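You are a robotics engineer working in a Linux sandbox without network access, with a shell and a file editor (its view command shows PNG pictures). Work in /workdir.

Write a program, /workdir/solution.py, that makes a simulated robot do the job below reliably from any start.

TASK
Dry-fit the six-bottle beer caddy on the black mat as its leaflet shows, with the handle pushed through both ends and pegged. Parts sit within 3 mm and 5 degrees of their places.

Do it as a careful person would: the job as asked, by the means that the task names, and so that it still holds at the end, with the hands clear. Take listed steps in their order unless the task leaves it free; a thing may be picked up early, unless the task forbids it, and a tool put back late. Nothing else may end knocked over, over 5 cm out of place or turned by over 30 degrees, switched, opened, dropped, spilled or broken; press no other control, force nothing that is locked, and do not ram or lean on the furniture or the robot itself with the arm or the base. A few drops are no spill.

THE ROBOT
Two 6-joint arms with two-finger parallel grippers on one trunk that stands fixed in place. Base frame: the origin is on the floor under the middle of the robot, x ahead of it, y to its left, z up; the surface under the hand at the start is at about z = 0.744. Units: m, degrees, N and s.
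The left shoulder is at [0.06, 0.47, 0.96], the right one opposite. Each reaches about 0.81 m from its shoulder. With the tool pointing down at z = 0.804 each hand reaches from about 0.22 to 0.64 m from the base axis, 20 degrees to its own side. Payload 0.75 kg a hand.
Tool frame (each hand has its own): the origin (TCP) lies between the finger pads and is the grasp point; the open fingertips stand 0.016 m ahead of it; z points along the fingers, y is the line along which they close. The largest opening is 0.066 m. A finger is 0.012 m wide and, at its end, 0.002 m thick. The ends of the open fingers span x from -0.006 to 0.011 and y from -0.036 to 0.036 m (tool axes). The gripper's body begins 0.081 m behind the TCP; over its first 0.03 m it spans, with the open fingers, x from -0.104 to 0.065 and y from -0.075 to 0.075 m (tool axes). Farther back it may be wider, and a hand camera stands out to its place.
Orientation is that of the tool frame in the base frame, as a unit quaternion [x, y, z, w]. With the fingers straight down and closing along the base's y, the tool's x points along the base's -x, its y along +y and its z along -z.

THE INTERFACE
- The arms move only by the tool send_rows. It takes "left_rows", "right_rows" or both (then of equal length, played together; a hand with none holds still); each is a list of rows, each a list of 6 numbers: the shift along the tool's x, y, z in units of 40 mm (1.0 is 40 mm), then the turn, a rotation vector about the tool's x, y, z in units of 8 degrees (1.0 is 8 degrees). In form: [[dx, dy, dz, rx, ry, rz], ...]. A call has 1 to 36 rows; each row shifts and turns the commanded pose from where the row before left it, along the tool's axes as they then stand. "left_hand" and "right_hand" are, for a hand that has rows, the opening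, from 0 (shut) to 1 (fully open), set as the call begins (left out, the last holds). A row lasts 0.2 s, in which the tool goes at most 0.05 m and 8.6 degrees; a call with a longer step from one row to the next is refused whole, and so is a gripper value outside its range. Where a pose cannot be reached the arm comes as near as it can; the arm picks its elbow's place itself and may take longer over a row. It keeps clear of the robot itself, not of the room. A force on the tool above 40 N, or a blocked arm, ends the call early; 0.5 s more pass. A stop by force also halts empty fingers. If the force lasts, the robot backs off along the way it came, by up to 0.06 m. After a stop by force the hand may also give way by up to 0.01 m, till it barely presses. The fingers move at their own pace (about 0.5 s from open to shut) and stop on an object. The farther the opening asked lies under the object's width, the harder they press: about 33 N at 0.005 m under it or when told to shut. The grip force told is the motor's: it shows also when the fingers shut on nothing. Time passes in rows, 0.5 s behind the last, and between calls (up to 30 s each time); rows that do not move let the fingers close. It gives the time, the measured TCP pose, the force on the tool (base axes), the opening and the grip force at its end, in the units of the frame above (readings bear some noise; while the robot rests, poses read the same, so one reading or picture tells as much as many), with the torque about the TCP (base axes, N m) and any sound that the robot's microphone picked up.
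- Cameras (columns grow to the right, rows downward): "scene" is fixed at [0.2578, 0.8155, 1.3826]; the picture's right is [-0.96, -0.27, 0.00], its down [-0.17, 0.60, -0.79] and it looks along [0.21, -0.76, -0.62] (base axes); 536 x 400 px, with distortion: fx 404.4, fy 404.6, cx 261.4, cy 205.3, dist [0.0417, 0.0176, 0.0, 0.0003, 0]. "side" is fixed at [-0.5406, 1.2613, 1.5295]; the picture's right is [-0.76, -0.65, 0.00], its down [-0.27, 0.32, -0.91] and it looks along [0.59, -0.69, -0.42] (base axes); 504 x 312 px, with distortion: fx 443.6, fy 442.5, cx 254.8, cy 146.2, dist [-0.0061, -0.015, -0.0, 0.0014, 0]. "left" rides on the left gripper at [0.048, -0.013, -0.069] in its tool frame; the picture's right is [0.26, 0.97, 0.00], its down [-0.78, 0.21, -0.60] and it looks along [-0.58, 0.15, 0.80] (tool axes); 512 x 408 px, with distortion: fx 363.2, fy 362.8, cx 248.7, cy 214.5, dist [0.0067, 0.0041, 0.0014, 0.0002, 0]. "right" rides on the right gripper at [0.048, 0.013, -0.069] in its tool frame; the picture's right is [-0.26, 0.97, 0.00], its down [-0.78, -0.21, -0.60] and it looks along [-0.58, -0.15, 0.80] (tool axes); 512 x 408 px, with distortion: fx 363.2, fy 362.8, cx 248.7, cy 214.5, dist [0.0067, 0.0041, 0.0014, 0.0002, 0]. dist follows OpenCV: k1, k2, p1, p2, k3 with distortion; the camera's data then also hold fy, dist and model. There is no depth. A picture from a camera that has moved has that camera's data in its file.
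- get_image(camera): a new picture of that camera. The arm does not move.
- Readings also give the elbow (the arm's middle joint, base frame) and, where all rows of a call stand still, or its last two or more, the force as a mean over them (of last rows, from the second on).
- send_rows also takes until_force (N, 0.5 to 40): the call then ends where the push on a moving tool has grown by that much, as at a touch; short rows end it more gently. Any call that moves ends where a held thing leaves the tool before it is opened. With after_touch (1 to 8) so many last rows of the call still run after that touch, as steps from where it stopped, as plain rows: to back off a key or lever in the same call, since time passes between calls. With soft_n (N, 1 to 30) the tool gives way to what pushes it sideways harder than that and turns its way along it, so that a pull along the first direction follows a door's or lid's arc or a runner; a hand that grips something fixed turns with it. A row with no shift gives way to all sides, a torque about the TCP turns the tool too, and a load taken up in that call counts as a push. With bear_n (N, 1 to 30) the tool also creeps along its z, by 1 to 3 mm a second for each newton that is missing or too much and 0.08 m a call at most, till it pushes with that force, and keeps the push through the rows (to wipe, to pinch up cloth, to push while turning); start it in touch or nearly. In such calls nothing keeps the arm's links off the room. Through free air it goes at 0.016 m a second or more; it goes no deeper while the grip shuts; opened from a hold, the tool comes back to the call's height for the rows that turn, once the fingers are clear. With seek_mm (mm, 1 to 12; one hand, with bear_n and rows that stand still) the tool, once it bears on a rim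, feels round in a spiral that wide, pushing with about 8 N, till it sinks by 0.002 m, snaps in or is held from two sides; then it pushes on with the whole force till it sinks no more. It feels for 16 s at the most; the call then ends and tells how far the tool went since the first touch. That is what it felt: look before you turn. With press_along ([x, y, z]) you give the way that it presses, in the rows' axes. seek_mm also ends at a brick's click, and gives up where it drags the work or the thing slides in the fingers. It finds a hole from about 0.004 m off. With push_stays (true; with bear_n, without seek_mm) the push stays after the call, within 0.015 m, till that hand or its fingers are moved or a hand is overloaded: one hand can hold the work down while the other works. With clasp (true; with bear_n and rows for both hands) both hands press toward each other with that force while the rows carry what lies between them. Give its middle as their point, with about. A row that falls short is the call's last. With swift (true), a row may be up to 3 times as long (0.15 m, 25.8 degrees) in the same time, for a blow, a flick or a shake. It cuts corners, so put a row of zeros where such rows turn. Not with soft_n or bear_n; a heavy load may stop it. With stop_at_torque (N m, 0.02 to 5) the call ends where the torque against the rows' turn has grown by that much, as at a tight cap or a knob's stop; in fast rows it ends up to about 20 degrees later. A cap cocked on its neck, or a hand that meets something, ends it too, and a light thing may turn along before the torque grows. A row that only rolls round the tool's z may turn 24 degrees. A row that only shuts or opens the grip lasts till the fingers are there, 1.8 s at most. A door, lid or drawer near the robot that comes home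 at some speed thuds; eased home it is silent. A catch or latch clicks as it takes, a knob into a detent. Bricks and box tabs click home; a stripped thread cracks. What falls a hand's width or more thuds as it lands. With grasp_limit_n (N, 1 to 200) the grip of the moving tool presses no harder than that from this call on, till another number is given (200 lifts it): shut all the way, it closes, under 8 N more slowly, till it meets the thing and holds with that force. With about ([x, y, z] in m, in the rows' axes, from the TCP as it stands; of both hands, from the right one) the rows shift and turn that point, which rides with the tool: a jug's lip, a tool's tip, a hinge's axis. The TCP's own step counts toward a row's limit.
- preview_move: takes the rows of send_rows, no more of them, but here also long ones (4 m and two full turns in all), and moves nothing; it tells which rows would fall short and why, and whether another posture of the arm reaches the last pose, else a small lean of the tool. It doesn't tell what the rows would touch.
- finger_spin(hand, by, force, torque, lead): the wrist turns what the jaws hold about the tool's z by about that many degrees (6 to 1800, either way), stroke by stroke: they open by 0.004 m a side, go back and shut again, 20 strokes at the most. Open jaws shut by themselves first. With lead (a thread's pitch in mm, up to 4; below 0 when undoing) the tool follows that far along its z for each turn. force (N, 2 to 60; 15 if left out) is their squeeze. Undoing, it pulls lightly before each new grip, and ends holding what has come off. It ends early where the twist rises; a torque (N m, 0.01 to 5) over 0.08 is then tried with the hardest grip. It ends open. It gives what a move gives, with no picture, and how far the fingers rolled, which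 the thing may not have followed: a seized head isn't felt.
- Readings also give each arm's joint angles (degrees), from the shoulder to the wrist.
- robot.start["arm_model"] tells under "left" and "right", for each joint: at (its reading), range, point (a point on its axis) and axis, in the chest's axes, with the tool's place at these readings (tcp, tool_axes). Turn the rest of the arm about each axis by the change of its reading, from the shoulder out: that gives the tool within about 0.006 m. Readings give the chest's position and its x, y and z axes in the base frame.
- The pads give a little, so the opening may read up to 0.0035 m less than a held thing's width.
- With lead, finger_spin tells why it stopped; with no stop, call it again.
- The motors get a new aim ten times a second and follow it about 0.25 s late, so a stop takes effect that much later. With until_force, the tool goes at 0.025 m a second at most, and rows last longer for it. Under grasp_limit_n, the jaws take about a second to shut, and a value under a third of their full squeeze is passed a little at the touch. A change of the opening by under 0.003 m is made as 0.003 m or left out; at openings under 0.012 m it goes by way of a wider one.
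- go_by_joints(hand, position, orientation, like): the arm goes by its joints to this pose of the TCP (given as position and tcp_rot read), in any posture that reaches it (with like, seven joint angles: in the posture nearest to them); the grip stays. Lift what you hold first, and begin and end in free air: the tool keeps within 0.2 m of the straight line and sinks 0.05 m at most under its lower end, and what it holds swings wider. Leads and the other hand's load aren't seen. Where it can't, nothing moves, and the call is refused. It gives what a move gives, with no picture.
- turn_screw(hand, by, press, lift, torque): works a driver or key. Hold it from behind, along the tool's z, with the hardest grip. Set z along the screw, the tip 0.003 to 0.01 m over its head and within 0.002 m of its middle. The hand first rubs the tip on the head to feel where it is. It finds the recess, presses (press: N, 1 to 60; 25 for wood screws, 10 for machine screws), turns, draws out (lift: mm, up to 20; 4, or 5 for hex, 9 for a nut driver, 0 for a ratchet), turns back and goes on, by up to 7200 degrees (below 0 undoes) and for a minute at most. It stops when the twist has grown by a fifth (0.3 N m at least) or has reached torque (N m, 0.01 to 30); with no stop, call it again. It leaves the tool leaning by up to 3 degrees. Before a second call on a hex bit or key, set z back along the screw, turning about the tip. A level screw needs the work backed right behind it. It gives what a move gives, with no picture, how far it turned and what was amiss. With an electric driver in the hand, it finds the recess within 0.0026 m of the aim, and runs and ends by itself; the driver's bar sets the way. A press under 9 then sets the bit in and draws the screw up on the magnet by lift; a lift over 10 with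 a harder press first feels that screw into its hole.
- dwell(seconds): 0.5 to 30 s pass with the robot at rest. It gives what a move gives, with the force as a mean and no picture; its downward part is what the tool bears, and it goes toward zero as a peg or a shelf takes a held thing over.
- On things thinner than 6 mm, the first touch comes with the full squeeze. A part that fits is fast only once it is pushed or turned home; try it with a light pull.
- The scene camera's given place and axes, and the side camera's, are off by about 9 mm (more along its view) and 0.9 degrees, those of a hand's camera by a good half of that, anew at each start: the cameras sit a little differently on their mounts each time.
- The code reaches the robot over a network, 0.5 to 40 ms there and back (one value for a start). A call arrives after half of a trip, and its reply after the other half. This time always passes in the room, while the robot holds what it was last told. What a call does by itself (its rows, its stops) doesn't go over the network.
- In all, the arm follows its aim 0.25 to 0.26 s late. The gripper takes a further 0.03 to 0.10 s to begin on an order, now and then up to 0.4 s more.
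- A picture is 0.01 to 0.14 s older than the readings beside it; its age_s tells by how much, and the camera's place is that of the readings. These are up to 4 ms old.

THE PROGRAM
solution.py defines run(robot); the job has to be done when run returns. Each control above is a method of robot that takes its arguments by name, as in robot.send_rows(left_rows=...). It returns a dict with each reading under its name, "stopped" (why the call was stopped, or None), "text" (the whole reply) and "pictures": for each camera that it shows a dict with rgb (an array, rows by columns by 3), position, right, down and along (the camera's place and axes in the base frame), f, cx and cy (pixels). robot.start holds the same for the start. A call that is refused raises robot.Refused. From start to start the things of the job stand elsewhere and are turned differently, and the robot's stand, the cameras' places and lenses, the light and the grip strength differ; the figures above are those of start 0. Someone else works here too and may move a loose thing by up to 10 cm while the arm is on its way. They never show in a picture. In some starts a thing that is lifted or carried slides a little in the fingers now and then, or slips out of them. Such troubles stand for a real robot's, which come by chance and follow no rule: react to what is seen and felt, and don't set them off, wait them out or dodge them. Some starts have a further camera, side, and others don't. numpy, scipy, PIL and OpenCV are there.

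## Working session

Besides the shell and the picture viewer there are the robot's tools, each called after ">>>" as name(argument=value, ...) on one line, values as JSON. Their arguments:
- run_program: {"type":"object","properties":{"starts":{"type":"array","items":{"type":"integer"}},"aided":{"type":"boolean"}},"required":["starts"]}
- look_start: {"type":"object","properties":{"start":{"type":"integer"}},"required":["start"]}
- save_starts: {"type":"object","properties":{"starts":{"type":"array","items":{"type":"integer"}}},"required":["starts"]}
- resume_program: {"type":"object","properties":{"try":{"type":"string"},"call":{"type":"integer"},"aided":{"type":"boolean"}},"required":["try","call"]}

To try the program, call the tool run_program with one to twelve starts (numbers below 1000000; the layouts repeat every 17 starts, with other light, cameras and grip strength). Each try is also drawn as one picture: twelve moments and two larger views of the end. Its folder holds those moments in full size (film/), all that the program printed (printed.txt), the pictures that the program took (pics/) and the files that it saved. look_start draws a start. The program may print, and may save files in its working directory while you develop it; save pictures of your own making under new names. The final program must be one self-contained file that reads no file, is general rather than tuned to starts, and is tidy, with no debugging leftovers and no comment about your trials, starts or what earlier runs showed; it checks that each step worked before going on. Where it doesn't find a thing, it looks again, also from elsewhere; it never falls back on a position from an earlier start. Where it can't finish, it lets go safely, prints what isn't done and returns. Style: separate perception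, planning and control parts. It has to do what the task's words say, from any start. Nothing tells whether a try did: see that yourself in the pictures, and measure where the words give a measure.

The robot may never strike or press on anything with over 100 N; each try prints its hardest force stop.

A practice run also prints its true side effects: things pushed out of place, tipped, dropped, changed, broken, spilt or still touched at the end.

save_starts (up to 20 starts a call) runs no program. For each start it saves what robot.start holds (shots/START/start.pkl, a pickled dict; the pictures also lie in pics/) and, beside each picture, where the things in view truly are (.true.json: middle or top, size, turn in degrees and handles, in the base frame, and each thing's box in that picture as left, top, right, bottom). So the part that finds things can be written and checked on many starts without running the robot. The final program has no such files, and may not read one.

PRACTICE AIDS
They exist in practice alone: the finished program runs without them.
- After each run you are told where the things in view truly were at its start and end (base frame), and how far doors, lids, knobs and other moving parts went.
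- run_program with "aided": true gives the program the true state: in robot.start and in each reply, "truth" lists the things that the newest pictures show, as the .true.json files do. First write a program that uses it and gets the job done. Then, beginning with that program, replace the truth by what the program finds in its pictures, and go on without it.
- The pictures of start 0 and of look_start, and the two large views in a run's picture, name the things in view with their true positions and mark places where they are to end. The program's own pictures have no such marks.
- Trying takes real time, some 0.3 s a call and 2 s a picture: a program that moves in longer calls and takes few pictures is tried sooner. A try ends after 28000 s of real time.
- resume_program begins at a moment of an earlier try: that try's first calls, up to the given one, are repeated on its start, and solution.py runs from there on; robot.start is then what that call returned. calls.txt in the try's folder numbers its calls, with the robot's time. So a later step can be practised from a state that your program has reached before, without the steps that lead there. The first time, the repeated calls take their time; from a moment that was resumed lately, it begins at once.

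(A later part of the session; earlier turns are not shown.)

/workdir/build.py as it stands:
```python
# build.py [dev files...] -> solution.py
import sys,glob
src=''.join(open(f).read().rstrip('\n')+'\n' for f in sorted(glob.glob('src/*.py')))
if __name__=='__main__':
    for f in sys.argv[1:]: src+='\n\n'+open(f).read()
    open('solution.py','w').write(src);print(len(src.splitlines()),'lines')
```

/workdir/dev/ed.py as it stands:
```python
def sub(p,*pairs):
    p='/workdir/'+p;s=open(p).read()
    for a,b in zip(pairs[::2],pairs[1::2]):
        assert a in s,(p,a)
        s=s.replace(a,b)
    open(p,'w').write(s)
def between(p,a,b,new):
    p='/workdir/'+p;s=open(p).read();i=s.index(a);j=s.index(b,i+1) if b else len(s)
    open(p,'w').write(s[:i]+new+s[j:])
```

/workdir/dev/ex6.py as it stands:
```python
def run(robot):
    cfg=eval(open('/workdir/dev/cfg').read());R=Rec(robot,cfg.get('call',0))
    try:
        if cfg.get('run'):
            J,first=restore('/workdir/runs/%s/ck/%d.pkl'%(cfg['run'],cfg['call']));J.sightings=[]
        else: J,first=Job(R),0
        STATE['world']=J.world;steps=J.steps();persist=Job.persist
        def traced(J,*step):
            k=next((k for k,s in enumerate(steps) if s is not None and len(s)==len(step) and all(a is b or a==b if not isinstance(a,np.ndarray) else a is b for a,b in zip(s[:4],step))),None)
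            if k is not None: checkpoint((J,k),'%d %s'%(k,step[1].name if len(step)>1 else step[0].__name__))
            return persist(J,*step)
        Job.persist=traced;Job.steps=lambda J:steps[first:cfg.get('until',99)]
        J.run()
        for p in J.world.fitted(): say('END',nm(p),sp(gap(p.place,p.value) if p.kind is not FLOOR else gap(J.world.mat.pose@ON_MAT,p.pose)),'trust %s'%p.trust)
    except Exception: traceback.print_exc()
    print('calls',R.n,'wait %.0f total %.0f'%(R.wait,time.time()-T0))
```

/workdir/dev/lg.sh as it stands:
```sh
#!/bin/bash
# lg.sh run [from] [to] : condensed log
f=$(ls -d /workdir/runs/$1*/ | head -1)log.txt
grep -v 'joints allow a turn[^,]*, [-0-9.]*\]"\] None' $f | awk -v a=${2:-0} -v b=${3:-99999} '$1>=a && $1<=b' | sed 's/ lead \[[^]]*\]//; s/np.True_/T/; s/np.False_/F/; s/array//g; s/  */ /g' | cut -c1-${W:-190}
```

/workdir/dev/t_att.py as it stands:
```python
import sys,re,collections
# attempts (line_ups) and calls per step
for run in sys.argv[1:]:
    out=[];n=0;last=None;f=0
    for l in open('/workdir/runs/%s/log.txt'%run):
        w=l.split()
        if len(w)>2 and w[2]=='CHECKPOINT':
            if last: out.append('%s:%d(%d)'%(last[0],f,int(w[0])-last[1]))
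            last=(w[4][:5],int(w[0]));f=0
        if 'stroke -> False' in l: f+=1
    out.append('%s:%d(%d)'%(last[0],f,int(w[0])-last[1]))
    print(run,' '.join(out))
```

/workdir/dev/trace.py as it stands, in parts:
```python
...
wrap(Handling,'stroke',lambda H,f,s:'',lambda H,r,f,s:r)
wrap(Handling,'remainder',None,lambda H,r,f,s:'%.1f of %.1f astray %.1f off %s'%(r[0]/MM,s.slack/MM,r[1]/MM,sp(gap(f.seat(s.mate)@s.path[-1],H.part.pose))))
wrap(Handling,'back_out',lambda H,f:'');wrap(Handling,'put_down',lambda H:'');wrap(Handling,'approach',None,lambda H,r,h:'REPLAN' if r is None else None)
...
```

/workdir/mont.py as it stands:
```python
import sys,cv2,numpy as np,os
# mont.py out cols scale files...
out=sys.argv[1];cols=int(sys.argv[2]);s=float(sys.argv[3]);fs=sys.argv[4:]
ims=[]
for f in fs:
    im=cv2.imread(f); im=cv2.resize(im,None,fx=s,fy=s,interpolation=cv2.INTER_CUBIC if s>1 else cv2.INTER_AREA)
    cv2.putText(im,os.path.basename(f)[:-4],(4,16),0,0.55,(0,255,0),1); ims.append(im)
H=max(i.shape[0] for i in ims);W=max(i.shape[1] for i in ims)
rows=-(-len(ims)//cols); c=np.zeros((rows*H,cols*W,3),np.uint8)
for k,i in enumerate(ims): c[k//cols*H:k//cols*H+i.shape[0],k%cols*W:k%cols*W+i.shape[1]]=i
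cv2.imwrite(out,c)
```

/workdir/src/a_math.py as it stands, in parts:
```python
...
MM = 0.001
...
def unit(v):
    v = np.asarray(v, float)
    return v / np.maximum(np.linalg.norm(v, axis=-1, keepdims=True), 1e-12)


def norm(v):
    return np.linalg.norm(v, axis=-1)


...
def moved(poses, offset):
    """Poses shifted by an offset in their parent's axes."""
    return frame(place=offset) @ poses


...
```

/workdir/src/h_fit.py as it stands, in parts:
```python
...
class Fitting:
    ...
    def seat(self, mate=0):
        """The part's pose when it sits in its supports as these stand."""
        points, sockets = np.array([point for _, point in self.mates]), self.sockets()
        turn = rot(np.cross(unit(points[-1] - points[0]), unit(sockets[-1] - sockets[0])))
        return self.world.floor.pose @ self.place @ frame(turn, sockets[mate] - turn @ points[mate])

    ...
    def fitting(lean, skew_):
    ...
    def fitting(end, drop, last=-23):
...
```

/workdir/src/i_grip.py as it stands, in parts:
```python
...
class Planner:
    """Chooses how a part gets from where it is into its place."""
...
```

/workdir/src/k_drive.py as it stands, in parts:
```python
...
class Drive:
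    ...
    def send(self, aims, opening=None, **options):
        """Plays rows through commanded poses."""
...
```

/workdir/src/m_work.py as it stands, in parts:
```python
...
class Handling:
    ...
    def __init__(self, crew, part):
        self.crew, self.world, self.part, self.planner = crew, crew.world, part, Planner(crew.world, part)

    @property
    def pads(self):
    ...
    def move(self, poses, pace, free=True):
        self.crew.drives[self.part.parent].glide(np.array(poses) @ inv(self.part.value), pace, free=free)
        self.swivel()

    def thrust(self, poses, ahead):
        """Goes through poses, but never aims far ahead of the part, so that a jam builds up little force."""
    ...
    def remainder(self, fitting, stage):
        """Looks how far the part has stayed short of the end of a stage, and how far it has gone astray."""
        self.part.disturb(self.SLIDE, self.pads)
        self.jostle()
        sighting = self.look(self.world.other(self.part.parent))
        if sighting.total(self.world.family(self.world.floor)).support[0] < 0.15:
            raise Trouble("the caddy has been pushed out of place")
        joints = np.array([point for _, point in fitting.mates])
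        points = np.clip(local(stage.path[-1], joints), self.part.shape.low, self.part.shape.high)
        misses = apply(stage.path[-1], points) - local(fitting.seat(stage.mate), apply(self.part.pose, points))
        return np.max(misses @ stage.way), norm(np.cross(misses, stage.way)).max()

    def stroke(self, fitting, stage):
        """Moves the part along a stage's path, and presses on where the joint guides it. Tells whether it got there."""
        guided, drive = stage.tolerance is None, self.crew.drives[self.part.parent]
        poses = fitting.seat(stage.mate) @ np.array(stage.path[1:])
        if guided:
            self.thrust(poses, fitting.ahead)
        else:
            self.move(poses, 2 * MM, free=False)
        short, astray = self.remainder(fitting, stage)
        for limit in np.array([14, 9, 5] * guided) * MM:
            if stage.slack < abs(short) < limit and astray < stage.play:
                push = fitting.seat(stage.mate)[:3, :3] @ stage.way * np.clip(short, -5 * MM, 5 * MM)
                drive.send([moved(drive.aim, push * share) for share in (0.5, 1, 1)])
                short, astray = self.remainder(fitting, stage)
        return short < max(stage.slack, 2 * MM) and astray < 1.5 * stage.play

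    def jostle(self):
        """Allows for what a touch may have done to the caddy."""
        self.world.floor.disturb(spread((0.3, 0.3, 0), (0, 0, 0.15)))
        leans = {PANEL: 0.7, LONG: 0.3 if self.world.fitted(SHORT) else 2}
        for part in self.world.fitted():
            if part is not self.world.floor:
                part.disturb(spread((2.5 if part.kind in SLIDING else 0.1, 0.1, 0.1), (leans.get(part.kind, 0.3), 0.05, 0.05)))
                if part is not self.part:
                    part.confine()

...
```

```bash
cd /workdir; python3 - <<'E'
exec(open('dev/ed.py').read())
sub('src/m_work.py',
'''        self.crew, self.world, self.part, self.planner = crew, crew.world, part, Planner(crew.world, part)
''','''        self.crew, self.world, self.part, self.planner = crew, crew.world, part, Planner(crew.world, part)
        self.allowance = np.zeros(3)  # every other time, a stroke that has strayed is repeated so far to the other side
''',
'''        """Looks how far the part has stayed short of the end of a stage, and how far it has gone astray."""''',
'''        """Looks how far the part has stayed short of the end of a stage, and gives that and the step aside that is missing."""''',
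'''        return np.max(misses @ stage.way), norm(np.cross(misses, stage.way)).max()''',
'''        return np.max(misses @ stage.way), max(misses - np.outer(misses @ stage.way, stage.way), key=norm)''')
between('src/m_work.py','        poses = fitting.seat(stage.mate) @ np.array(stage.path[1:])','    def jostle(self):',
'''        if guided:
            self.thrust(fitting.seat(stage.mate) @ np.array(stage.path[1:]), fitting.ahead)
        else:
            self.move(fitting.seat(stage.mate) @ moved(np.array(stage.path[1:]), self.allowance), 2 * MM, free=False)
        short, aside = self.remainder(fitting, stage)
        for limit in np.array([14, 9, 5] * guided) * MM:
            if stage.slack < abs(short) < limit and norm(aside) < stage.play:
                push = fitting.seat(stage.mate)[:3, :3] @ stage.way * np.clip(short, -5 * MM, 5 * MM)
                drive.send([moved(drive.aim, push * share) for share in (0.5, 1, 1)])
                short, aside = self.remainder(fitting, stage)
        there = short < max(stage.slack, 2 * MM) and norm(aside) < 1.5 * stage.play
        strayed = not (there or guided or self.allowance.any()) and norm(aside) > 2.5 * MM
        self.allowance = strayed * unit(aside) * min(norm(aside) / 2, 2 * MM)
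        return there

''')
sub('dev/trace.py',"s.slack/MM,r[1]/MM,","s.slack/MM,norm(r[1])/MM,")
E
grep -n "def unit" -A4 src/a_math.py; echo "dict()" > dev/cfg; python3 build.py dev/trace.py dev/ex6.py
```

```text
72:def unit(v):
73-    v = np.asarray(v, float)
74-    return v / np.maximum(np.linalg.norm(v, axis=-1, keepdims=True), 1e-12)
75-
76-
3656 lines
```

>>> run_program(starts=[194,205,206,207,208,209,210,211])

```text
start 194: the program ran to its end; ended at 1248 s after 656 calls; force stops 0; side effects: none; picture: runs/063_start194/film.png
truly, at the start (base frame, m): caddy floor middle [0.552, -0.002, 0.751], turned -90.0 degrees; end panel middle [0.505, -0.332, 0.874], turned 0.0 degrees; pale slat middle [0.419, 0.395, 0.763], turned 0.0 degrees; red slat middle [0.419, 0.226, 0.763], turned 0.0 degrees; pale slat middle [0.419, 0.311, 0.763], turned 0.0 degrees; top rail middle [0.35, -0.002, 0.757], turned -90.0 degrees; short divider middle [0.505, -0.207, 0.781], turned 0.0 degrees; handle peg middle [0.588, 0.36, 0.77], turned -61.0 degrees; end panel middle [0.505, -0.396, 0.874], turned 0.0 degrees; pale slat middle [0.419, 0.353, 0.763], turned 0.0 degrees; red slat middle [0.419, 0.185, 0.763], turned 0.0 degrees; pale slat middle [0.419, 0.269, 0.763], turned 0.0 degrees; top rail middle [0.412, -0.002, 0.757], turned -90.0 degrees; short divider middle [0.505, -0.267, 0.781], turned 0.0 degrees; handle peg middle [0.635, 0.262, 0.766], turned -172.0 degrees; long divider middle [0.335, -0.293, 0.786], turned -90.0 degrees
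truly, at the end (base frame, m): caddy floor middle [0.551, -0.004, 0.751], turned -94.0 degrees; end panel middle [0.543, -0.116, 0.872], turned -4.0 degrees; pale slat middle [0.475, 0.001, 0.837], turned 86.0 degrees; red slat middle [0.475, 0.001, 0.811], turned 86.0 degrees; pale slat middle [0.475, 0.001, 0.785], turned 86.0 degrees; top rail middle [0.467, 0.001, 0.855], turned -94.0 degrees; short divider middle [0.549, -0.04, 0.795], turned -4.0 degrees; handle peg middle [0.543, -0.13, 0.984], turned -70.0 degrees; end panel middle [0.558, 0.108, 0.872], turned 176.0 degrees; pale slat middle [0.627, -0.008, 0.837], turned 86.0 degrees; red slat middle [0.627, -0.009, 0.811], turned 86.0 degrees; pale slat middle [0.627, -0.009, 0.785], turned 86.0 degrees; top rail middle [0.635, -0.01, 0.855], turned -94.0 degrees; short divider middle [0.554, 0.033, 0.795], turned -4.0 degrees; handle peg middle [0.558, 0.123, 0.984], turned 119.0 degrees; long divider middle [0.551, -0.003, 0.792], turned 86.0 degrees
The caddy is assembled.
calls 656 wait 584 total 1052

start 205: the program ran to its end; ended at 1250 s after 630 calls; force stops 0; side effects: none; picture: runs/063_start205/film.png
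truly, at the start (base frame, m): caddy floor middle [0.552, -0.002, 0.751], turned -90.0 degrees; end panel middle [0.505, -0.332, 0.874], turned 0.0 degrees; pale slat middle [0.419, 0.395, 0.763], turned 0.0 degrees; red slat middle [0.419, 0.226, 0.763], turned 0.0 degrees; pale slat middle [0.419, 0.311, 0.763], turned 0.0 degrees; top rail middle [0.354, -0.009, 0.757], turned -90.0 degrees; short divider middle [0.505, -0.207, 0.781], turned 0.0 degrees; handle peg middle [0.552, 0.271, 0.77], turned 124.0 degrees; end panel middle [0.505, -0.396, 0.874], turned 0.0 degrees; pale slat middle [0.419, 0.353, 0.763], turned 0.0 degrees; red slat middle [0.419, 0.185, 0.763], turned 0.0 degrees; pale slat middle [0.647, 0.291, 0.753], turned -90.0 degrees; top rail middle [0.412, -0.002, 0.757], turned -90.0 degrees; short divider middle [0.505, -0.267, 0.781], turned 0.0 degrees; handle peg middle [0.576, 0.362, 0.77], turned -61.0 degrees; long divider middle [0.335, -0.293, 0.786], turned -90.0 degrees
truly, at the end (base frame, m): caddy floor middle [0.552, -0.003, 0.751], turned -94.0 degrees; end panel middle [0.543, -0.115, 0.872], turned -4.0 degrees; pale slat middle [0.476, 0.004, 0.837], turned 86.0 degrees; red slat middle [0.476, 0.003, 0.811], turned 86.0 degrees; pale slat middle [0.475, 0.003, 0.785], turned 86.0 degrees; top rail middle [0.468, 0.004, 0.855], turned -94.0 degrees; short divider middle [0.548, -0.038, 0.795], turned -4.0 degrees; handle peg middle [0.541, -0.129, 0.984], turned -155.0 degrees; end panel middle [0.56, 0.109, 0.872], turned 176.0 degrees; pale slat middle [0.627, -0.008, 0.837], turned 86.0 degrees; red slat middle [0.628, -0.008, 0.811], turned 86.0 degrees; pale slat middle [0.628, -0.009, 0.785], turned -94.0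 degrees; top rail middle [0.636, -0.009, 0.855], turned -94.0 degrees; short divider middle [0.554, 0.033, 0.795], turned -4.0 degrees; handle peg middle [0.562, 0.124, 0.984], turned -70.0 degrees; long divider middle [0.551, -0.002, 0.792], turned 86.0 degrees
The caddy is assembled.
calls 630 wait 574 total 1076

start 206: the program ran to its end; ended at 1629 s after 754 calls; force stops 0; side effects: none; picture: runs/063_start206/film.png
truly, at the start (base frame, m): caddy floor middle [0.552, -0.002, 0.751], turned -90.0 degrees; end panel middle [0.505, -0.332, 0.874], turned 0.0 degrees; pale slat middle [0.419, 0.395, 0.763], turned 0.0 degrees; red slat middle [0.419, 0.226, 0.763], turned 0.0 degrees; pale slat middle [0.419, 0.311, 0.763], turned 0.0 degrees; top rail middle [0.35, -0.002, 0.757], turned -90.0 degrees; short divider middle [0.505, -0.207, 0.781], turned 0.0 degrees; handle peg middle [0.466, 0.426, 0.766], turned 120.0 degrees; end panel middle [0.505, -0.396, 0.874], turned 0.0 degrees; pale slat middle [0.419, 0.353, 0.763], turned 0.0 degrees; red slat middle [0.419, 0.185, 0.763], turned 0.0 degrees; pale slat middle [0.419, 0.269, 0.763], turned 0.0 degrees; top rail middle [0.413, -0.002, 0.757], turned -88.0 degrees; short divider middle [0.505, -0.267, 0.781], turned 0.0 degrees; handle peg middle [0.676, 0.163, 0.766], turned -28.0 degrees; long divider middle [0.335, -0.293, 0.786], turned -90.0 degrees
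truly, at the end (base frame, m): caddy floor middle [0.55, -0.002, 0.751], turned -94.0 degrees; end panel middle [0.543, -0.113, 0.872], turned -4.0 degrees; pale slat middle [0.475, 0.004, 0.837], turned -94.0 degrees; red slat middle [0.475, 0.004, 0.811], turned 86.0 degrees; pale slat middle [0.475, 0.004, 0.785], turned 86.0 degrees; top rail middle [0.466, 0.005, 0.855], turned -94.0 degrees; short divider middle [0.548, -0.037, 0.795], turned -4.0 degrees; handle peg middle [0.543, -0.127, 0.984], turned -105.0 degrees; end panel middle [0.558, 0.11, 0.872], turned 176.0 degrees; pale slat middle [0.627, -0.006, 0.837], turned 86.0 degrees; red slat middle [0.627, -0.006, 0.811], turned 86.0 degrees; pale slat middle [0.626, -0.007, 0.785], turned 86.0 degrees; top rail middle [0.635, -0.007, 0.855], turned -94.0 degrees; short divider middle [0.553, 0.035, 0.795], turned 176.0 degrees; handle peg middle [0.559, 0.126, 0.984], turned -2.0 degrees; long divider middle [0.551, -0.001, 0.792], turned 86.0 degrees
The caddy is assembled.
calls 754 wait 660 total 1421

start 207: the program ran to its end; ended at 1537 s after 852 calls; force stops 0; side effects: none; picture: runs/063_start207/film.png
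truly, at the start (base frame, m): caddy floor middle [0.545, 0.001, 0.751], turned -89.0 degrees; end panel middle [0.505, -0.332, 0.874], turned 0.0 degrees; pale slat middle [0.419, 0.395, 0.763], turned 0.0 degrees; red slat middle [0.421, 0.227, 0.763], turned 0.0 degrees; pale slat middle [0.419, 0.311, 0.763], turned 0.0 degrees; top rail middle [0.35, -0.002, 0.757], turned -90.0 degrees; short divider middle [0.505, -0.207, 0.781], turned 0.0 degrees; handle peg middle [0.658, 0.246, 0.766], turned 27.0 degrees; end panel middle [0.505, -0.396, 0.874], turned 0.0 degrees; pale slat middle [0.419, 0.353, 0.763], turned 0.0 degrees; red slat middle [0.419, 0.185, 0.763], turned 0.0 degrees; pale slat middle [0.419, 0.269, 0.763], turned 0.0 degrees; top rail middle [0.412, -0.002, 0.757], turned -90.0 degrees; short divider middle [0.505, -0.267, 0.781], turned 0.0 degrees; handle peg middle [0.657, 0.293, 0.766], turned -161.0 degrees; long divider middle [0.335, -0.293, 0.786], turned -90.0 degrees
truly, at the end (base frame, m): caddy floor middle [0.552, -0.003, 0.751], turned -94.0 degrees; end panel middle [0.545, -0.115, 0.872], turned -4.0 degrees; pale slat middle [0.476, 0.003, 0.837], turned 86.0 degrees; red slat middle [0.476, 0.003, 0.811], turned 86.0 degrees; pale slat middle [0.476, 0.002, 0.785], turned 86.0 degrees; top rail middle [0.468, 0.002, 0.855], turned -94.0 degrees; short divider middle [0.55, -0.039, 0.795], turned -3.0 degrees; handle peg middle [0.56, 0.124, 0.984], turned 21.0 degrees; end panel middle [0.56, 0.109, 0.872], turned 176.0 degrees; pale slat middle [0.628, -0.007, 0.837], turned 86.0 degrees; red slat middle [0.628, -0.007, 0.811], turned 86.0 degrees; pale slat middle [0.628, -0.008, 0.785], turned 86.0 degrees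; top rail middle [0.637, -0.009, 0.855], turned -94.0 degrees; short divider middle [0.555, 0.034, 0.795], turned 177.0 degrees; handle peg middle [0.544, -0.128, 0.984], turned 98.0 degrees; long divider middle [0.552, -0.002, 0.792], turned 86.0 degrees
Trouble: the long divider slipped out of the right hand
Trouble: the handle slipped out of the right hand
Trouble: the handle slipped out of the right hand
Trouble: the handle is not where it was
The caddy is assembled.
calls 852 wait 681 total 1254

start 208: the program ran to its end; ended at 1384 s after 729 calls; force stops 0; side effects: none; picture: runs/063_start208/film.png
truly, at the start (base frame, m): caddy floor middle [0.552, -0.002, 0.751], turned -90.0 degrees; end panel middle [0.505, -0.332, 0.874], turned 0.0 degrees; pale slat middle [0.419, 0.395, 0.763], turned 0.0 degrees; red slat middle [0.419, 0.226, 0.763], turned 0.0 degrees; pale slat middle [0.419, 0.311, 0.763], turned 0.0 degrees; top rail middle [0.35, -0.002, 0.757], turned -90.0 degrees; short divider middle [0.505, -0.207, 0.781], turned 0.0 degrees; handle peg middle [0.567, 0.271, 0.772], turned -176.0 degrees; end panel middle [0.505, -0.396, 0.874], turned 0.0 degrees; pale slat middle [0.419, 0.353, 0.763], turned 0.0 degrees; red slat middle [0.419, 0.185, 0.763], turned 0.0 degrees; pale slat middle [0.419, 0.269, 0.763], turned 0.0 degrees; top rail middle [0.412, -0.002, 0.757], turned -90.0 degrees; short divider middle [0.505, -0.267, 0.781], turned 0.0 degrees; handle peg middle [0.59, 0.177, 0.77], turned 119.0 degrees; long divider middle [0.335, -0.293, 0.786], turned -90.0 degrees
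truly, at the end (base frame, m): caddy floor middle [0.552, -0.003, 0.751], turned -94.0 degrees; end panel middle [0.544, -0.115, 0.872], turned -4.0 degrees; pale slat middle [0.476, 0.003, 0.837], turned 86.0 degrees; red slat middle [0.476, 0.003, 0.811], turned 86.0 degrees; pale slat middle [0.476, 0.003, 0.785], turned 86.0 degrees; top rail middle [0.468, 0.003, 0.856], turned -94.0 degrees; short divider middle [0.55, -0.038, 0.795], turned -4.0 degrees; handle peg middle [0.543, -0.129, 0.984], turned -49.0 degrees; end panel middle [0.56, 0.11, 0.872], turned 176.0 degrees; pale slat middle [0.627, -0.007, 0.837], turned 86.0 degrees; red slat middle [0.627, -0.008, 0.811], turned 86.0 degrees; pale slat middle [0.628, -0.008, 0.785], turned 86.0 degrees; top rail middle [0.636, -0.009, 0.856], turned -94.0 degrees; short divider middle [0.555, 0.034, 0.795], turned 176.0 degrees; handle peg middle [0.56, 0.124, 0.985], turned 120.0 degrees; long divider middle [0.552, -0.002, 0.792], turned 86.0 degrees
The caddy is assembled.
calls 729 wait 656 total 1166

start 209: the program ran to its end; ended at 1486 s after 771 calls; force stops 0; side effects: none; picture: runs/063_start209/film.png
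truly, at the start (base frame, m): caddy floor middle [0.551, 0.001, 0.751], turned -87.0 degrees; end panel middle [0.505, -0.332, 0.874], turned 0.0 degrees; pale slat middle [0.644, 0.365, 0.753], turned -91.0 degrees; red slat middle [0.419, 0.226, 0.763], turned 0.0 degrees; pale slat middle [0.419, 0.311, 0.763], turned 0.0 degrees; top rail middle [0.35, -0.002, 0.757], turned -90.0 degrees; short divider middle [0.505, -0.207, 0.781], turned 0.0 degrees; handle peg middle [0.569, 0.306, 0.77], turned -54.0 degrees; end panel middle [0.505, -0.396, 0.874], turned 0.0 degrees; pale slat middle [0.419, 0.353, 0.763], turned 0.0 degrees; red slat middle [0.419, 0.185, 0.763], turned 0.0 degrees; pale slat middle [0.419, 0.269, 0.763], turned 0.0 degrees; top rail middle [0.412, -0.002, 0.757], turned -90.0 degrees; short divider middle [0.505, -0.267, 0.781], turned 0.0 degrees; handle peg middle [0.545, 0.386, 0.77], turned -37.0 degrees; long divider middle [0.335, -0.293, 0.786], turned -90.0 degrees
truly, at the end (base frame, m): caddy floor middle [0.552, -0.003, 0.751], turned -94.0 degrees; end panel middle [0.545, -0.115, 0.872], turned -4.0 degrees; pale slat middle [0.476, 0.003, 0.837], turned -94.0 degrees; red slat middle [0.476, 0.003, 0.811], turned 86.0 degrees; pale slat middle [0.476, 0.002, 0.785], turned 86.0 degrees; top rail middle [0.468, 0.003, 0.855], turned -94.0 degrees; short divider middle [0.549, -0.039, 0.795], turned -4.0 degrees; handle peg middle [0.56, 0.123, 0.984], turned -29.0 degrees; end panel middle [0.559, 0.109, 0.872], turned 176.0 degrees; pale slat middle [0.628, -0.008, 0.837], turned 86.0 degrees; red slat middle [0.628, -0.008, 0.811], turned 86.0 degrees; pale slat middle [0.628, -0.008, 0.785], turned 86.0 degrees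; top rail middle [0.636, -0.009, 0.855], turned -94.0 degrees; short divider middle [0.555, 0.033, 0.795], turned -4.0 degrees; handle peg middle [0.544, -0.13, 0.984], turned -59.0 degrees; long divider middle [0.552, -0.002, 0.792], turned 86.0 degrees
Trouble: the handle or the caddy is not seen where it should be
Trouble: the fingers missed the peg
The caddy is assembled.
calls 771 wait 678 total 1307

start 210: the program ran to its end; ended at 1337 s after 727 calls; force stops 0; side effects: none; picture: runs/063_start210/film.png
truly, at the start (base frame, m): caddy floor middle [0.552, -0.002, 0.751], turned -90.0 degrees; end panel middle [0.505, -0.332, 0.874], turned 0.0 degrees; pale slat middle [0.419, 0.395, 0.763], turned 0.0 degrees; red slat middle [0.419, 0.226, 0.763], turned 0.0 degrees; pale slat middle [0.4, 0.437, 0.753], turned 172.0 degrees; top rail middle [0.35, -0.002, 0.757], turned -90.0 degrees; short divider middle [0.505, -0.207, 0.781], turned 0.0 degrees; handle peg middle [0.627, 0.246, 0.766], turned 103.0 degrees; end panel middle [0.505, -0.396, 0.874], turned 0.0 degrees; pale slat middle [0.419, 0.353, 0.763], turned 0.0 degrees; red slat middle [0.419, 0.185, 0.763], turned 0.0 degrees; pale slat middle [0.419, 0.269, 0.763], turned 0.0 degrees; top rail middle [0.412, -0.002, 0.757], turned -90.0 degrees; short divider middle [0.505, -0.267, 0.781], turned 0.0 degrees; handle peg middle [0.567, 0.216, 0.772], turned -151.0 degrees; long divider middle [0.335, -0.293, 0.786], turned -90.0 degrees
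truly, at the end (base frame, m): caddy floor middle [0.552, -0.002, 0.751], turned -94.0 degrees; end panel middle [0.544, -0.114, 0.872], turned -4.0 degrees; pale slat middle [0.475, 0.004, 0.837], turned -94.0 degrees; red slat middle [0.476, 0.004, 0.811], turned 86.0 degrees; pale slat middle [0.476, 0.004, 0.785], turned 86.0 degrees; top rail middle [0.467, 0.004, 0.855], turned -94.0 degrees; short divider middle [0.549, -0.038, 0.795], turned -4.0 degrees; handle peg middle [0.56, 0.124, 0.984], turned 83.0 degrees; end panel middle [0.559, 0.11, 0.872], turned 176.0 degrees; pale slat middle [0.627, -0.006, 0.837], turned 86.0 degrees; red slat middle [0.627, -0.006, 0.811], turned 86.0 degrees; pale slat middle [0.627, -0.007, 0.785], turned 86.0 degrees; top rail middle [0.635, -0.008, 0.855], turned -94.0 degrees; short divider middle [0.554, 0.034, 0.795], turned -4.0 degrees; handle peg middle [0.543, -0.129, 0.984], turned -134.0 degrees; long divider middle [0.552, -0.001, 0.792], turned 86.0 degrees
The caddy is assembled.
calls 727 wait 655 total 1117

start 211: the program ran to its end; ended at 1639 s after 862 calls; force stops 0; side effects: none; picture: runs/063_start211/film.png
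truly, at the start (base frame, m): caddy floor middle [0.552, -0.002, 0.751], turned -90.0 degrees; end panel middle [0.505, -0.332, 0.874], turned 0.0 degrees; pale slat middle [0.419, 0.395, 0.763], turned 0.0 degrees; red slat middle [0.419, 0.227, 0.763], turned 0.0 degrees; pale slat middle [0.419, 0.311, 0.763], turned 0.0 degrees; top rail middle [0.35, -0.002, 0.757], turned -90.0 degrees; short divider middle [0.505, -0.207, 0.781], turned 0.0 degrees; handle peg middle [0.588, 0.361, 0.77], turned -61.0 degrees; end panel middle [0.505, -0.395, 0.874], turned 0.0 degrees; pale slat middle [0.419, 0.353, 0.763], turned 0.0 degrees; red slat middle [0.419, 0.185, 0.763], turned 0.0 degrees; pale slat middle [0.419, 0.269, 0.763], turned 0.0 degrees; top rail middle [0.412, -0.002, 0.757], turned -90.0 degrees; short divider middle [0.505, -0.267, 0.781], turned 0.0 degrees; handle peg middle [0.635, 0.263, 0.766], turned -172.0 degrees; long divider middle [0.335, -0.292, 0.786], turned -90.0 degrees
truly, at the end (base frame, m): caddy floor middle [0.551, -0.003, 0.751], turned -93.0 degrees; end panel middle [0.543, -0.115, 0.872], turned -3.0 degrees; pale slat middle [0.474, 0.001, 0.837], turned 86.0 degrees; red slat middle [0.475, 0.001, 0.811], turned 86.0 degrees; pale slat middle [0.475, 0.001, 0.785], turned 86.0 degrees; top rail middle [0.466, 0.002, 0.856], turned -93.0 degrees; short divider middle [0.549, -0.039, 0.795], turned -3.0 degrees; handle peg middle [0.544, -0.129, 0.985], turned 37.0 degrees; end panel middle [0.557, 0.109, 0.872], turned 177.0 degrees; pale slat middle [0.626, -0.008, 0.837], turned 87.0 degrees; red slat middle [0.626, -0.008, 0.811], turned 87.0 degrees; pale slat middle [0.626, -0.008, 0.785], turned 87.0 degrees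; top rail middle [0.635, -0.008, 0.856], turned -93.0 degrees; short divider middle [0.553, 0.032, 0.795], turned -3.0 degrees; handle peg middle [0.557, 0.124, 0.985], turned 170.0 degrees; long divider middle [0.551, -0.004, 0.792], turned -93.0 degrees
Trouble: the red slat slipped out of the left hand
Trouble: the handle or the caddy is not seen where it should be
Trouble: the handle or the caddy is not seen where it should be
Trouble: the handle or the caddy is not seen where it should be
Trouble: the right hand is not where it was sent
Trouble: the handle or the caddy is not seen where it should be
The caddy is assembled.
calls 862 wait 796 total 1396
```

```bash
cd /workdir; python3 dev/t_att.py 063_start194 063_start205 063_start206 063_start207 063_start208 063_start209 063_start210 063_start211 | sed 's/063_start//'; cat > dev/s.sh <<'E'
#!/bin/bash
# s.sh RUN step: key lines of one step
awk "/CHECKPOINT $2 /{f=1} f&&/CHECKPOINT $(($2+1)) /{exit} f" runs/$1/log.txt | grep -E "${P:-remainder|TROUBLE|  fit [a-z]|  take [a-z]|regain|adopt|slide|seek|back_out|put_down}" | sed 's/  */ /g; s/array//g; s/np\.//g' | cut -c1-${W:-150}
E
chmod +x dev/s.sh; dev/s.sh 063_start211 15
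```

```text
194 surve:0(14) set_f:0(74) end:0(22) end:0(38) long:0(32) short:0(31) short:0(31) pale:0(35) pale:0(22) red:0(36) red:0(22) pale:0(36) pale:0(20) top:0(34) top:0(33) handl:0(90) peg:0(43) peg:0(36) centr:0(7)
205 surve:0(13) set_f:0(35) end:0(22) end:0(34) long:0(25) short:0(32) short:0(46) pale:1(44) pale:0(26) red:0(28) red:0(25) pale:0(31) pale:0(20) top:0(42) top:0(41) handl:0(80) peg:0(43) peg:0(37) centr:0(6)
206 surve:0(42) set_f:0(55) end:0(33) end:1(46) long:0(72) short:0(34) short:0(39) pale:0(39) pale:0(32) red:0(40) red:0(37) pale:0(37) pale:0(23) top:0(30) top:0(26) handl:0(84) peg:0(48) peg:0(30) centr:0(7)
207 surve:0(12) set_f:0(111) end:0(23) end:0(36) long:0(40) short:1(48) short:0(49) pale:0(46) pale:0(28) red:0(38) red:0(24) pale:0(41) pale:0(19) top:3(60) top:1(57) handl:0(134) peg:0(47) peg:0(33) centr:0(6)
208 surve:0(12) set_f:0(34) end:2(41) end:1(42) long:0(32) short:0(37) short:0(43) pale:0(40) pale:0(24) red:0(39) red:0(26) pale:0(40) pale:0(40) top:0(43) top:0(41) handl:0(111) peg:0(45) peg:0(32) centr:0(7)
209 surve:0(17) set_f:0(37) end:0(25) end:1(47) long:0(31) short:0(34) short:0(43) pale:1(58) pale:0(34) red:0(32) red:0(27) pale:0(29) pale:0(22) top:0(45) top:0(49) handl:1(132) peg:0(72) peg:0(30) centr:0(7)
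210 surve:0(11) set_f:0(35) end:0(24) end:1(43) long:0(24) short:0(37) short:0(44) pale:0(30) pale:0(41) red:0(31) red:0(27) pale:0(33) pale:0(22) top:1(44) top:0(29) handl:1(137) peg:0(48) peg:0(39) centr:0(28)
211 surve:0(10) set_f:0(38) end:0(21) end:0(35) long:0(35) short:0(34) short:0(42) pale:0(49) pale:0(25) red:0(37) red:0(38) pale:0(30) pale:0(19) top:2(65) top:0(31) handl:2(267) peg:0(48) peg:0(31) centr:0(7)
 511 727 regain -> ('handle0', True)
 532 756 regain -> ('handle0', True)
 533 758 regain -> ('handle0', False)
 534 760 line_up TROUBLE the handle or the caddy is not seen where it should be
 534 760 back_out 
 535 760 fit TROUBLE the handle or the caddy is not seen where it should be
 540 769 regain -> ('handle0', True)
 542 773 regain -> ('handle0', False)
 544 777 regain -> ('handle0', False)
 547 782 regain -> ('handle0', False)
 549 786 regain -> ('handle0', False)
 549 786 line_up TROUBLE the handle or the caddy is not seen where it should be
 549 786 back_out 
 551 788 fit TROUBLE the handle or the caddy is not seen where it should be
 555 796 regain -> ('handle0', False)
 557 798 regain -> ('handle0', False)
 560 806 regain -> ('handle0', False)
 563 810 regain -> ('handle0', False)
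 564 812 regain -> ('end_panel0', False)
 564 813 regain -> ('handle0', False)
 564 813 regain -> ('floor0', True)
 564 814 regain -> ('handle0', False)
 565 817 regain -> ('handle0', True)
 565 818 line_up TROUBLE the handle or the caddy is not seen where it should be
 565 818 back_out 
 566 819 fit TROUBLE the handle or the caddy is not seen where it should be
 570 831 regain -> ('handle0', False)
 572 836 regain -> ('handle0', False)
 579 854 regain -> ('handle0', False)
 581 859 regain -> ('handle0', True)
 581 860 settle TROUBLE the right hand is not where it was sent
 581 860 line_up TROUBLE the right hand is not where it was sent
 581 860 back_out 
 583 861 fit TROUBLE the right hand is not where it was sent
 584 862 regain -> ('handle0', False)
 590 871 regain -> ('handle0', False)
 594 881 regain -> ('handle0', False)
 596 885 regain -> ('handle0', True)
 600 893 regain -> ('end_panel0', True)
 600 893 regain -> ('floor0', True)
 617 913 remainder -> 10.7 of 7.6 astray 5.2 off [10.7 3.4 -0.7 0.3 -0.8 -0.3]
 622 924 regain -> ('handle0', False)
 624 929 regain -> ('handle0', True)
 642 959 remainder -> 13.3 of 7.5 astray 2.0 off [13.2 0.4 -1.2 0.8 0.8 -0.5]
 648 972 regain -> ('handle0', True)
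 650 977 regain -> ('handle0', False)
 655 985 regain -> ('handle0', True)
 660 994 regain -> ('handle0', True)
 660 994 line_up TROUBLE the handle or the caddy is not seen where it should be
 660 994 back_out 
 664 998 fit TROUBLE the handle or the caddy is not seen where it should be
 698 1068 remainder -> 0.2 of 7.9 astray 2.6 off [-0.2 1.5 -2.7 -0.7 -0.7 0.4]
 700 1070 remainder -> 3.5 of 6.0 astray 0.9 off [-3.5 0.9 -0.9 -0.1 -0. -0.2]
 703 1075 remainder -> 1.7 of 9.0 astray 6.0 off [-1.7 2. -1.9 -0.3 0.4 1.3]
 707 1080 remainder -> 6.1 of 9.0 astray 4.7 off [-6.1 1.7 -2. -0. 0.1 0.9]
 713 1091 remainder -> 12.1 of 5.0 astray 3.4 off [-12.1 2.2 -2.1 -0.2 0.4 -0.5]
 715 1094 remainder -> 7.8 of 5.0 astray 3.3 off [-7.8 2.5 -2. -0.2 0.5 -0.9]
 717 1098 remainder -> 2.7 of 5.0 astray 3.6 off [-2.7 3.1 -2. -0.3 0.2 -1.2]
 720 1103 regain -> ('end_panel1', True)
 720 1103 regain -> ('floor0', True)
 734 1125 regain -> ('end_panel0', True)
 734 1125 regain -> ('floor0', True)
 757 1163 remainder -> -3.8 of 8.9 astray 3.2 off [ 3.8 0.5 -0.3 0.5 -1.2 -0.9]
 759 1166 remainder -> 0.1 of 6.0 astray 3.5 off [-0.1 -0.2 0.3 -0.1 -1.2 -0.6]
 761 1169 remainder -> 12.8 of 6.0 astray 3.6 off [-12.8 0.6 -1. 0.7 1.1 0.5]
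 763 1172 remainder -> 8.5 of 6.0 astray 3.6 off [-8.5 -0.4 0.3 -0.1 1.3 1.1]
 765 1174 remainder -> 2.2 of 6.0 astray 4.4 off [-2.2 -0.7 1.1 -0.7 1.3 1. ]
 769 1185 regain -> ('end_panel0', True)
 769 1185 regain -> ('end_panel1', True)
 773 1191 remainder -> -0.0 of 2.5 astray 2.2 off [ 0. -0.1 -0.3 -0.5 -0.9 0.1]
 776 1194 adopt -> ('handle0', True_, ([ 0.3, 0.1, 0.5, -3.3, -0.9, -0.3]))
```

```bash
cd /workdir; W=230 dev/lg.sh 063_start211 509 550 | grep -vE "best|settle \[" | sed -E 's/ (floor0|long_divider0|short_divider.|red_slat.|pale_slat.|top_rail.|peg.) [0-9]+\/[0-9.]+//g' | head -60; ls runs/063_start211/ov | sed -n '/^0511/,/^0550/p' | tr '\n' ' '
```

```text
 509 724 look -> left end_panel0 158/0.50 end_panel1 448/0.63 top_
 509 724 fit -> (([-0.4, 0.6, 0.7, -0.9, -0.1, -0. ]), 'floor', ([ 1. , -2.5, 0.4, 0.2, 0. , -3.5]))
 509 724 adopt -> ('top_rail1', T, ([-0.4, 0.6, 0.7, -0.9, -0.1, -0. ]))
 509 724 CHECKPOINT 15 handle 509
 509 725 plan -> [('right', 0.5)]
 509 725 take handle0 right c[-35. 0. 0.] tilt 38 head 96 q[ 50. 32. 115. 82. 26. -118.] cost 0.5
 510 726 travel -> 3 corners q[ 44. 17. 123. 67. 31. -106.] right err [0.1 2.8 0.3] 0.2 F [10. 9. -6.] w 66.0
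 511 727 regain -> ('handle0', True)
 511 727 look -> right handle0 320/0.39
 512 728 glide -> right err [ 0. 0.2 -0.7] 0.3 F [-4. -7. 6.] w 45.9
 513 729 look -> right handle0 531/0.54
 514 730 glide -> right err [-0.2 0.2 -0.3] 0.1 F [-5. -9. 5.] w 45.9
 514 730 settle -> [-0.1 -0.2 -0.4 0. 0. 0.1]
 515 730 take -> [-0.3 -0. 0.6 0. 0.1 -0. ]
 516 731 glide -> right err [ 0. 0.4 -1.5] 0.5 F [ 3. 5. -10.] w 17.2
 516 731 plan -> [('right', 2.7)]
 516 731 fit handle0 fitting 0.0 right c[-34. -0. -0.] tilt 38 head 87 q[ 23. 34. 63. 36. 70. -73.] cost 2.7
 517 734 travel -> 5 corners q[ 2. 23. 80. 39. 77. -95.] right err [ 2.6 2.6 -0.3] 0.2 F [19. 1. -0.] w 17.2
 517 734 line_up 
 518 736 travel -> 3 corners q[ 44. 28. 90. 131. 25. 36.] left err [-0.2 -0.7 -2.4] 0.2 F [-8. 11. 2.] w 65.7
 519 737 look -> left end_panel0 1025/0.61 handle0 232/0.43 | inhand [-
 520 739 look -> left end_panel0 1025/0.61 handle0 232/0.39 | inhand [-
 521 740 look -> right end_panel0 504/0.44 handle0 459/0.25 | inhand [-0.9 0.5 -0.4 -0.5 1. -0. ]
 523 742 travel -> 3 corners q[ 36. 39. 61. 79. 36. 112.] left err [ 2. 2.9 -2.1] 0.5 F [-16. 11. -1.] w 65.7
 524 743 look -> left end_panel0 973/0.53 handle0 236/0.66 | inhand [ 0.5 -0.3 0.5 0.1 -0.
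 525 745 look -> left end_panel0 973/0.54 handle0 238/0.61 | inhand [ 0.3 -0.2 0.2 0.2 -0.
 526 747 look -> right end_panel0 512/0.46 handle0 416/0.45 | inhand [ 0.2 -0.1 0.1 0. -0.1 0.7]
 527 748 travel -> 2 corners q[ 47. 43. 48. 37. 42. 116.] left err [-0.4 -0.4 0.4] 0.2 F [-17. 17. -4.] w 65.7
 528 750 look -> left end_panel0 567/0.61 handle0 264/0.53 | inhand [-0.5 0.1 0.3 -0.8 -0
 529 751 look -> left end_panel0 567/0.62 handle0 264/0.51 | inhand [-0.4 0.1 0.4 -1.1 -0
 530 752 look -> right end_panel0 503/0.46 handle0 442/0.59 | inhand [ 1.5 0.4 -0.4 -1.3 0.1 0.5]
 531 755 travel -> 2 corners q[50. 43. 46. 13. 48. 44.] left err [ 1.4 0.7 -0.8] 0.1 F [-15. 18. -5.] w 65.7
 532 756 regain -> ('handle0', True)
 532 756 look -> left end_panel0 1165/0.64 handle0 295/0.57 | inhand [-
 533 758 regain -> ('handle0', False)
 533 758 look -> left end_panel0 1164/0.64 handle0 295/0.54! | inhand [
 534 760 look -> right end_panel0 477/0.45 handle0 433/0.41 | inhand [ 0.1 0.5 2. 1.9 0.6 -1.3]
 534 760 line_up TROUBLE the handle or the caddy is not seen where it should be
 534 760 back_out 
 535 760 glide -> right err [-0.1 0.5 0.2] 0.2 F [19. 1. 0.] w 17.2
 535 760 fit TROUBLE the handle or the caddy is not seen where it should be
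 535 760 recover 
 536 762 look -> right end_panel0 503/0.46 handle0 436/0.85 | inhand [-0.9 0.9 1.1 3.9 0.7 -2.8]
 536 762 plan -> [('right', 2.6)]
 536 762 fit handle0 fitting 0.0 right c[34. -1. -0.] tilt 37 head 80 q[ 24. 31. 68. 35. 63. -75.] cost 2.6
 537 763 travel -> 2 corners q[ 20. -22. 108. 0. 80. 20.] left err [-0.5 0.4 -0.1] 0.3 F [ 8. -3. 4.] w 65.7
 538 764 travel -> 2 corners q[ 2. 20. 85. 39. 71. -98.] right err [ 0.5 -0.1 0.8] 0.2 F [19. -0. -0.] w 17.2
 538 764 line_up 
 539 768 travel -> 2 corners q[ 59. 30. 74. -63. 37. -126.] left err [-1.1 -0.6 -1.3] 0.1 F [-8. 13. -0.] w 65.7
 540 769 regain -> ('handle0', True)
 540 769 look -> left end_panel0 877/0.63 end_panel1 160/0.51 top
 541 771 look -> left end_panel0 875/0.56 end_panel1 160/0.39 top
 542 773 regain -> ('handle0', False)
 542 773 look -> right end_panel0 842/0.30 top_rail0 209/-0.03! handle0 299/-0.03! | inhand [-18.7 3.7 -29.4 3.8 -6. -2.8]
 543 776 travel -> 2 corners q[ 44. 36. 55. -29. 22. -101.] left err [ 1.7 1.7 -1. ] 0.3 F [-14. 14. -2.] w 65.7
 544 777 regain -> ('handle0', False)
 544 777 look -> left end_panel0 727/0.59 handle0 151/-0.21! | inhand [-18.6 3.7 -29.4 3.8 -6. -2.8]
 546 781 travel -> 3 corners q[ 60. 51. 35. -35. 47. 23.] left err [-0.1 0.3 1.6] 0.1 F [-12. 24. -4.] w 65.7
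 547 782 regain -> ('handle0', False)
 547 782 look -> left end_panel0 644/0.55 handle0 222/0.02! | inhand [-18.6 3.7 -29.4 3.8 -6. -2.8]
0511_regain.jpg 0511_right.jpg 0513_right.jpg 0519_left.jpg 0520_left.jpg 0521_right.jpg 0524_left.jpg 0525_left.jpg 0526_right.jpg 0528_left.jpg 0529_left.jpg 0530_right.jpg 0532_left.jpg 0532_regain.jpg 0533_left.jpg 0533_regain.jpg 0534_right.jpg 0536_right.jpg 0540_left.jpg 0540_regain.jpg 0541_left.jpg 0542_regain.jpg 0542_right.jpg 0544_left.jpg 0544_regain.jpg 0547_left.jpg 0547_regain.jpg 0549_left.jpg 0549_regain.jpg 0552_right.jpg 0555_left.jpg 0555_regain.jpg 0557_left.jpg 0557_regain.jpg 0560_left.jpg 0560_regain.jpg 0563_left.jpg 0563_regain.jpg 0564_left.jpg 0564_regain.jpg 0565_regain.jpg 0565_right.jpg 0567_right.jpg 0570_left.jpg 0570_regain.jpg 0572_left.jpg 0572_regain.jpg 0575_left.jpg 0576_left.jpg 0578_left.jpg 0579_regain.jpg 0579_right.jpg 0581_left.jpg 0581_regain.jpg 0584_regain.jpg 0584_right.jpg 0590_left.jpg 0590_regain.jpg 0592_left.jpg 0593_left.jpg 0594_regain.jpg 0594_right.jpg 0596_left.jpg 0596_regain.jpg 0597_left.jpg 0599_left.jpg 0600_regain.jpg 0600_right.jpg 0605_left.jpg 0610_left.jpg 0617_left.jpg 0619_left.jpg 0621_left.jpg 0622_regain.jpg 0622_right.jpg 0624_left.jpg 0624_regain.jpg 0629_left.jpg 0634_left.jpg 0642_left.jpg 0645_left.jpg 0648_left.jpg 0648_regain.jpg 0649_left.jpg 0650_regain.jpg 0650_right.jpg 0653_left.jpg 0654_left.jpg 0655_regain.jpg 0655_right.jpg 0658_left.jpg 0659_left.jpg 0660_regain.jpg 0660_right.jpg 0665_right.jpg 0671_left.jpg 0673_left.jpg 0682_right.jpg 0683_right.jpg 0684_left.jpg 0686_right.jpg 0688_right.jpg 0689_left.jpg 0691_right.jpg 0698_right.jpg 0700_right.jpg 0703_right.jpg 0707_right.jpg 0713_right.jpg 0715_right.jpg 0717_right.jpg 0720_regain.jpg 0720_right.jpg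 0725_left.jpg 0727_left.jpg 0733_right.jpg 0734_regain.jpg 0734_right.jpg 0735_left.jpg 0737_right.jpg 0739_right.jpg 0740_left.jpg 0745_right.jpg 0750_right.jpg 0757_right.jpg 0759_right.jpg 0761_right.jpg 0763_right.jpg 0765_right.jpg 0767_right.jpg 0769_regain.jpg 0769_right.jpg 0771_right.jpg 0773_right.jpg 0776_right.jpg 0779_left.jpg 0781_left.jpg 0792_right.jpg 0794_right.jpg 0796_right.jpg 0804_left.jpg 0806_left.jpg 0807_regain.jpg 0807_right.jpg 0809_left.jpg 0813_left.jpg 0816_left.jpg 0819_left.jpg 0821_left.jpg 0824_left.jpg 0827_left.jpg 0829_left.jpg 0836_right.jpg 0838_right.jpg 0839_left.jpg 0842_right.jpg 0844_right.jpg 0847_right.jpg 0850_right.jpg 0852_right.jpg 0855_right.jpg 0858_left.jpg 0859_right.jpg 
```

```bash
cd /workdir; cd runs/063_start211/ov; python3 ../../../mont.py ../../../v/a.jpg 3 0.62 0519_left.jpg 0521_right.jpg 0524_left.jpg 0528_left.jpg 0532_left.jpg 0534_right.jpg 0536_right.jpg 0540_left.jpg 0542_right.jpg
```

```text
(no output)
```

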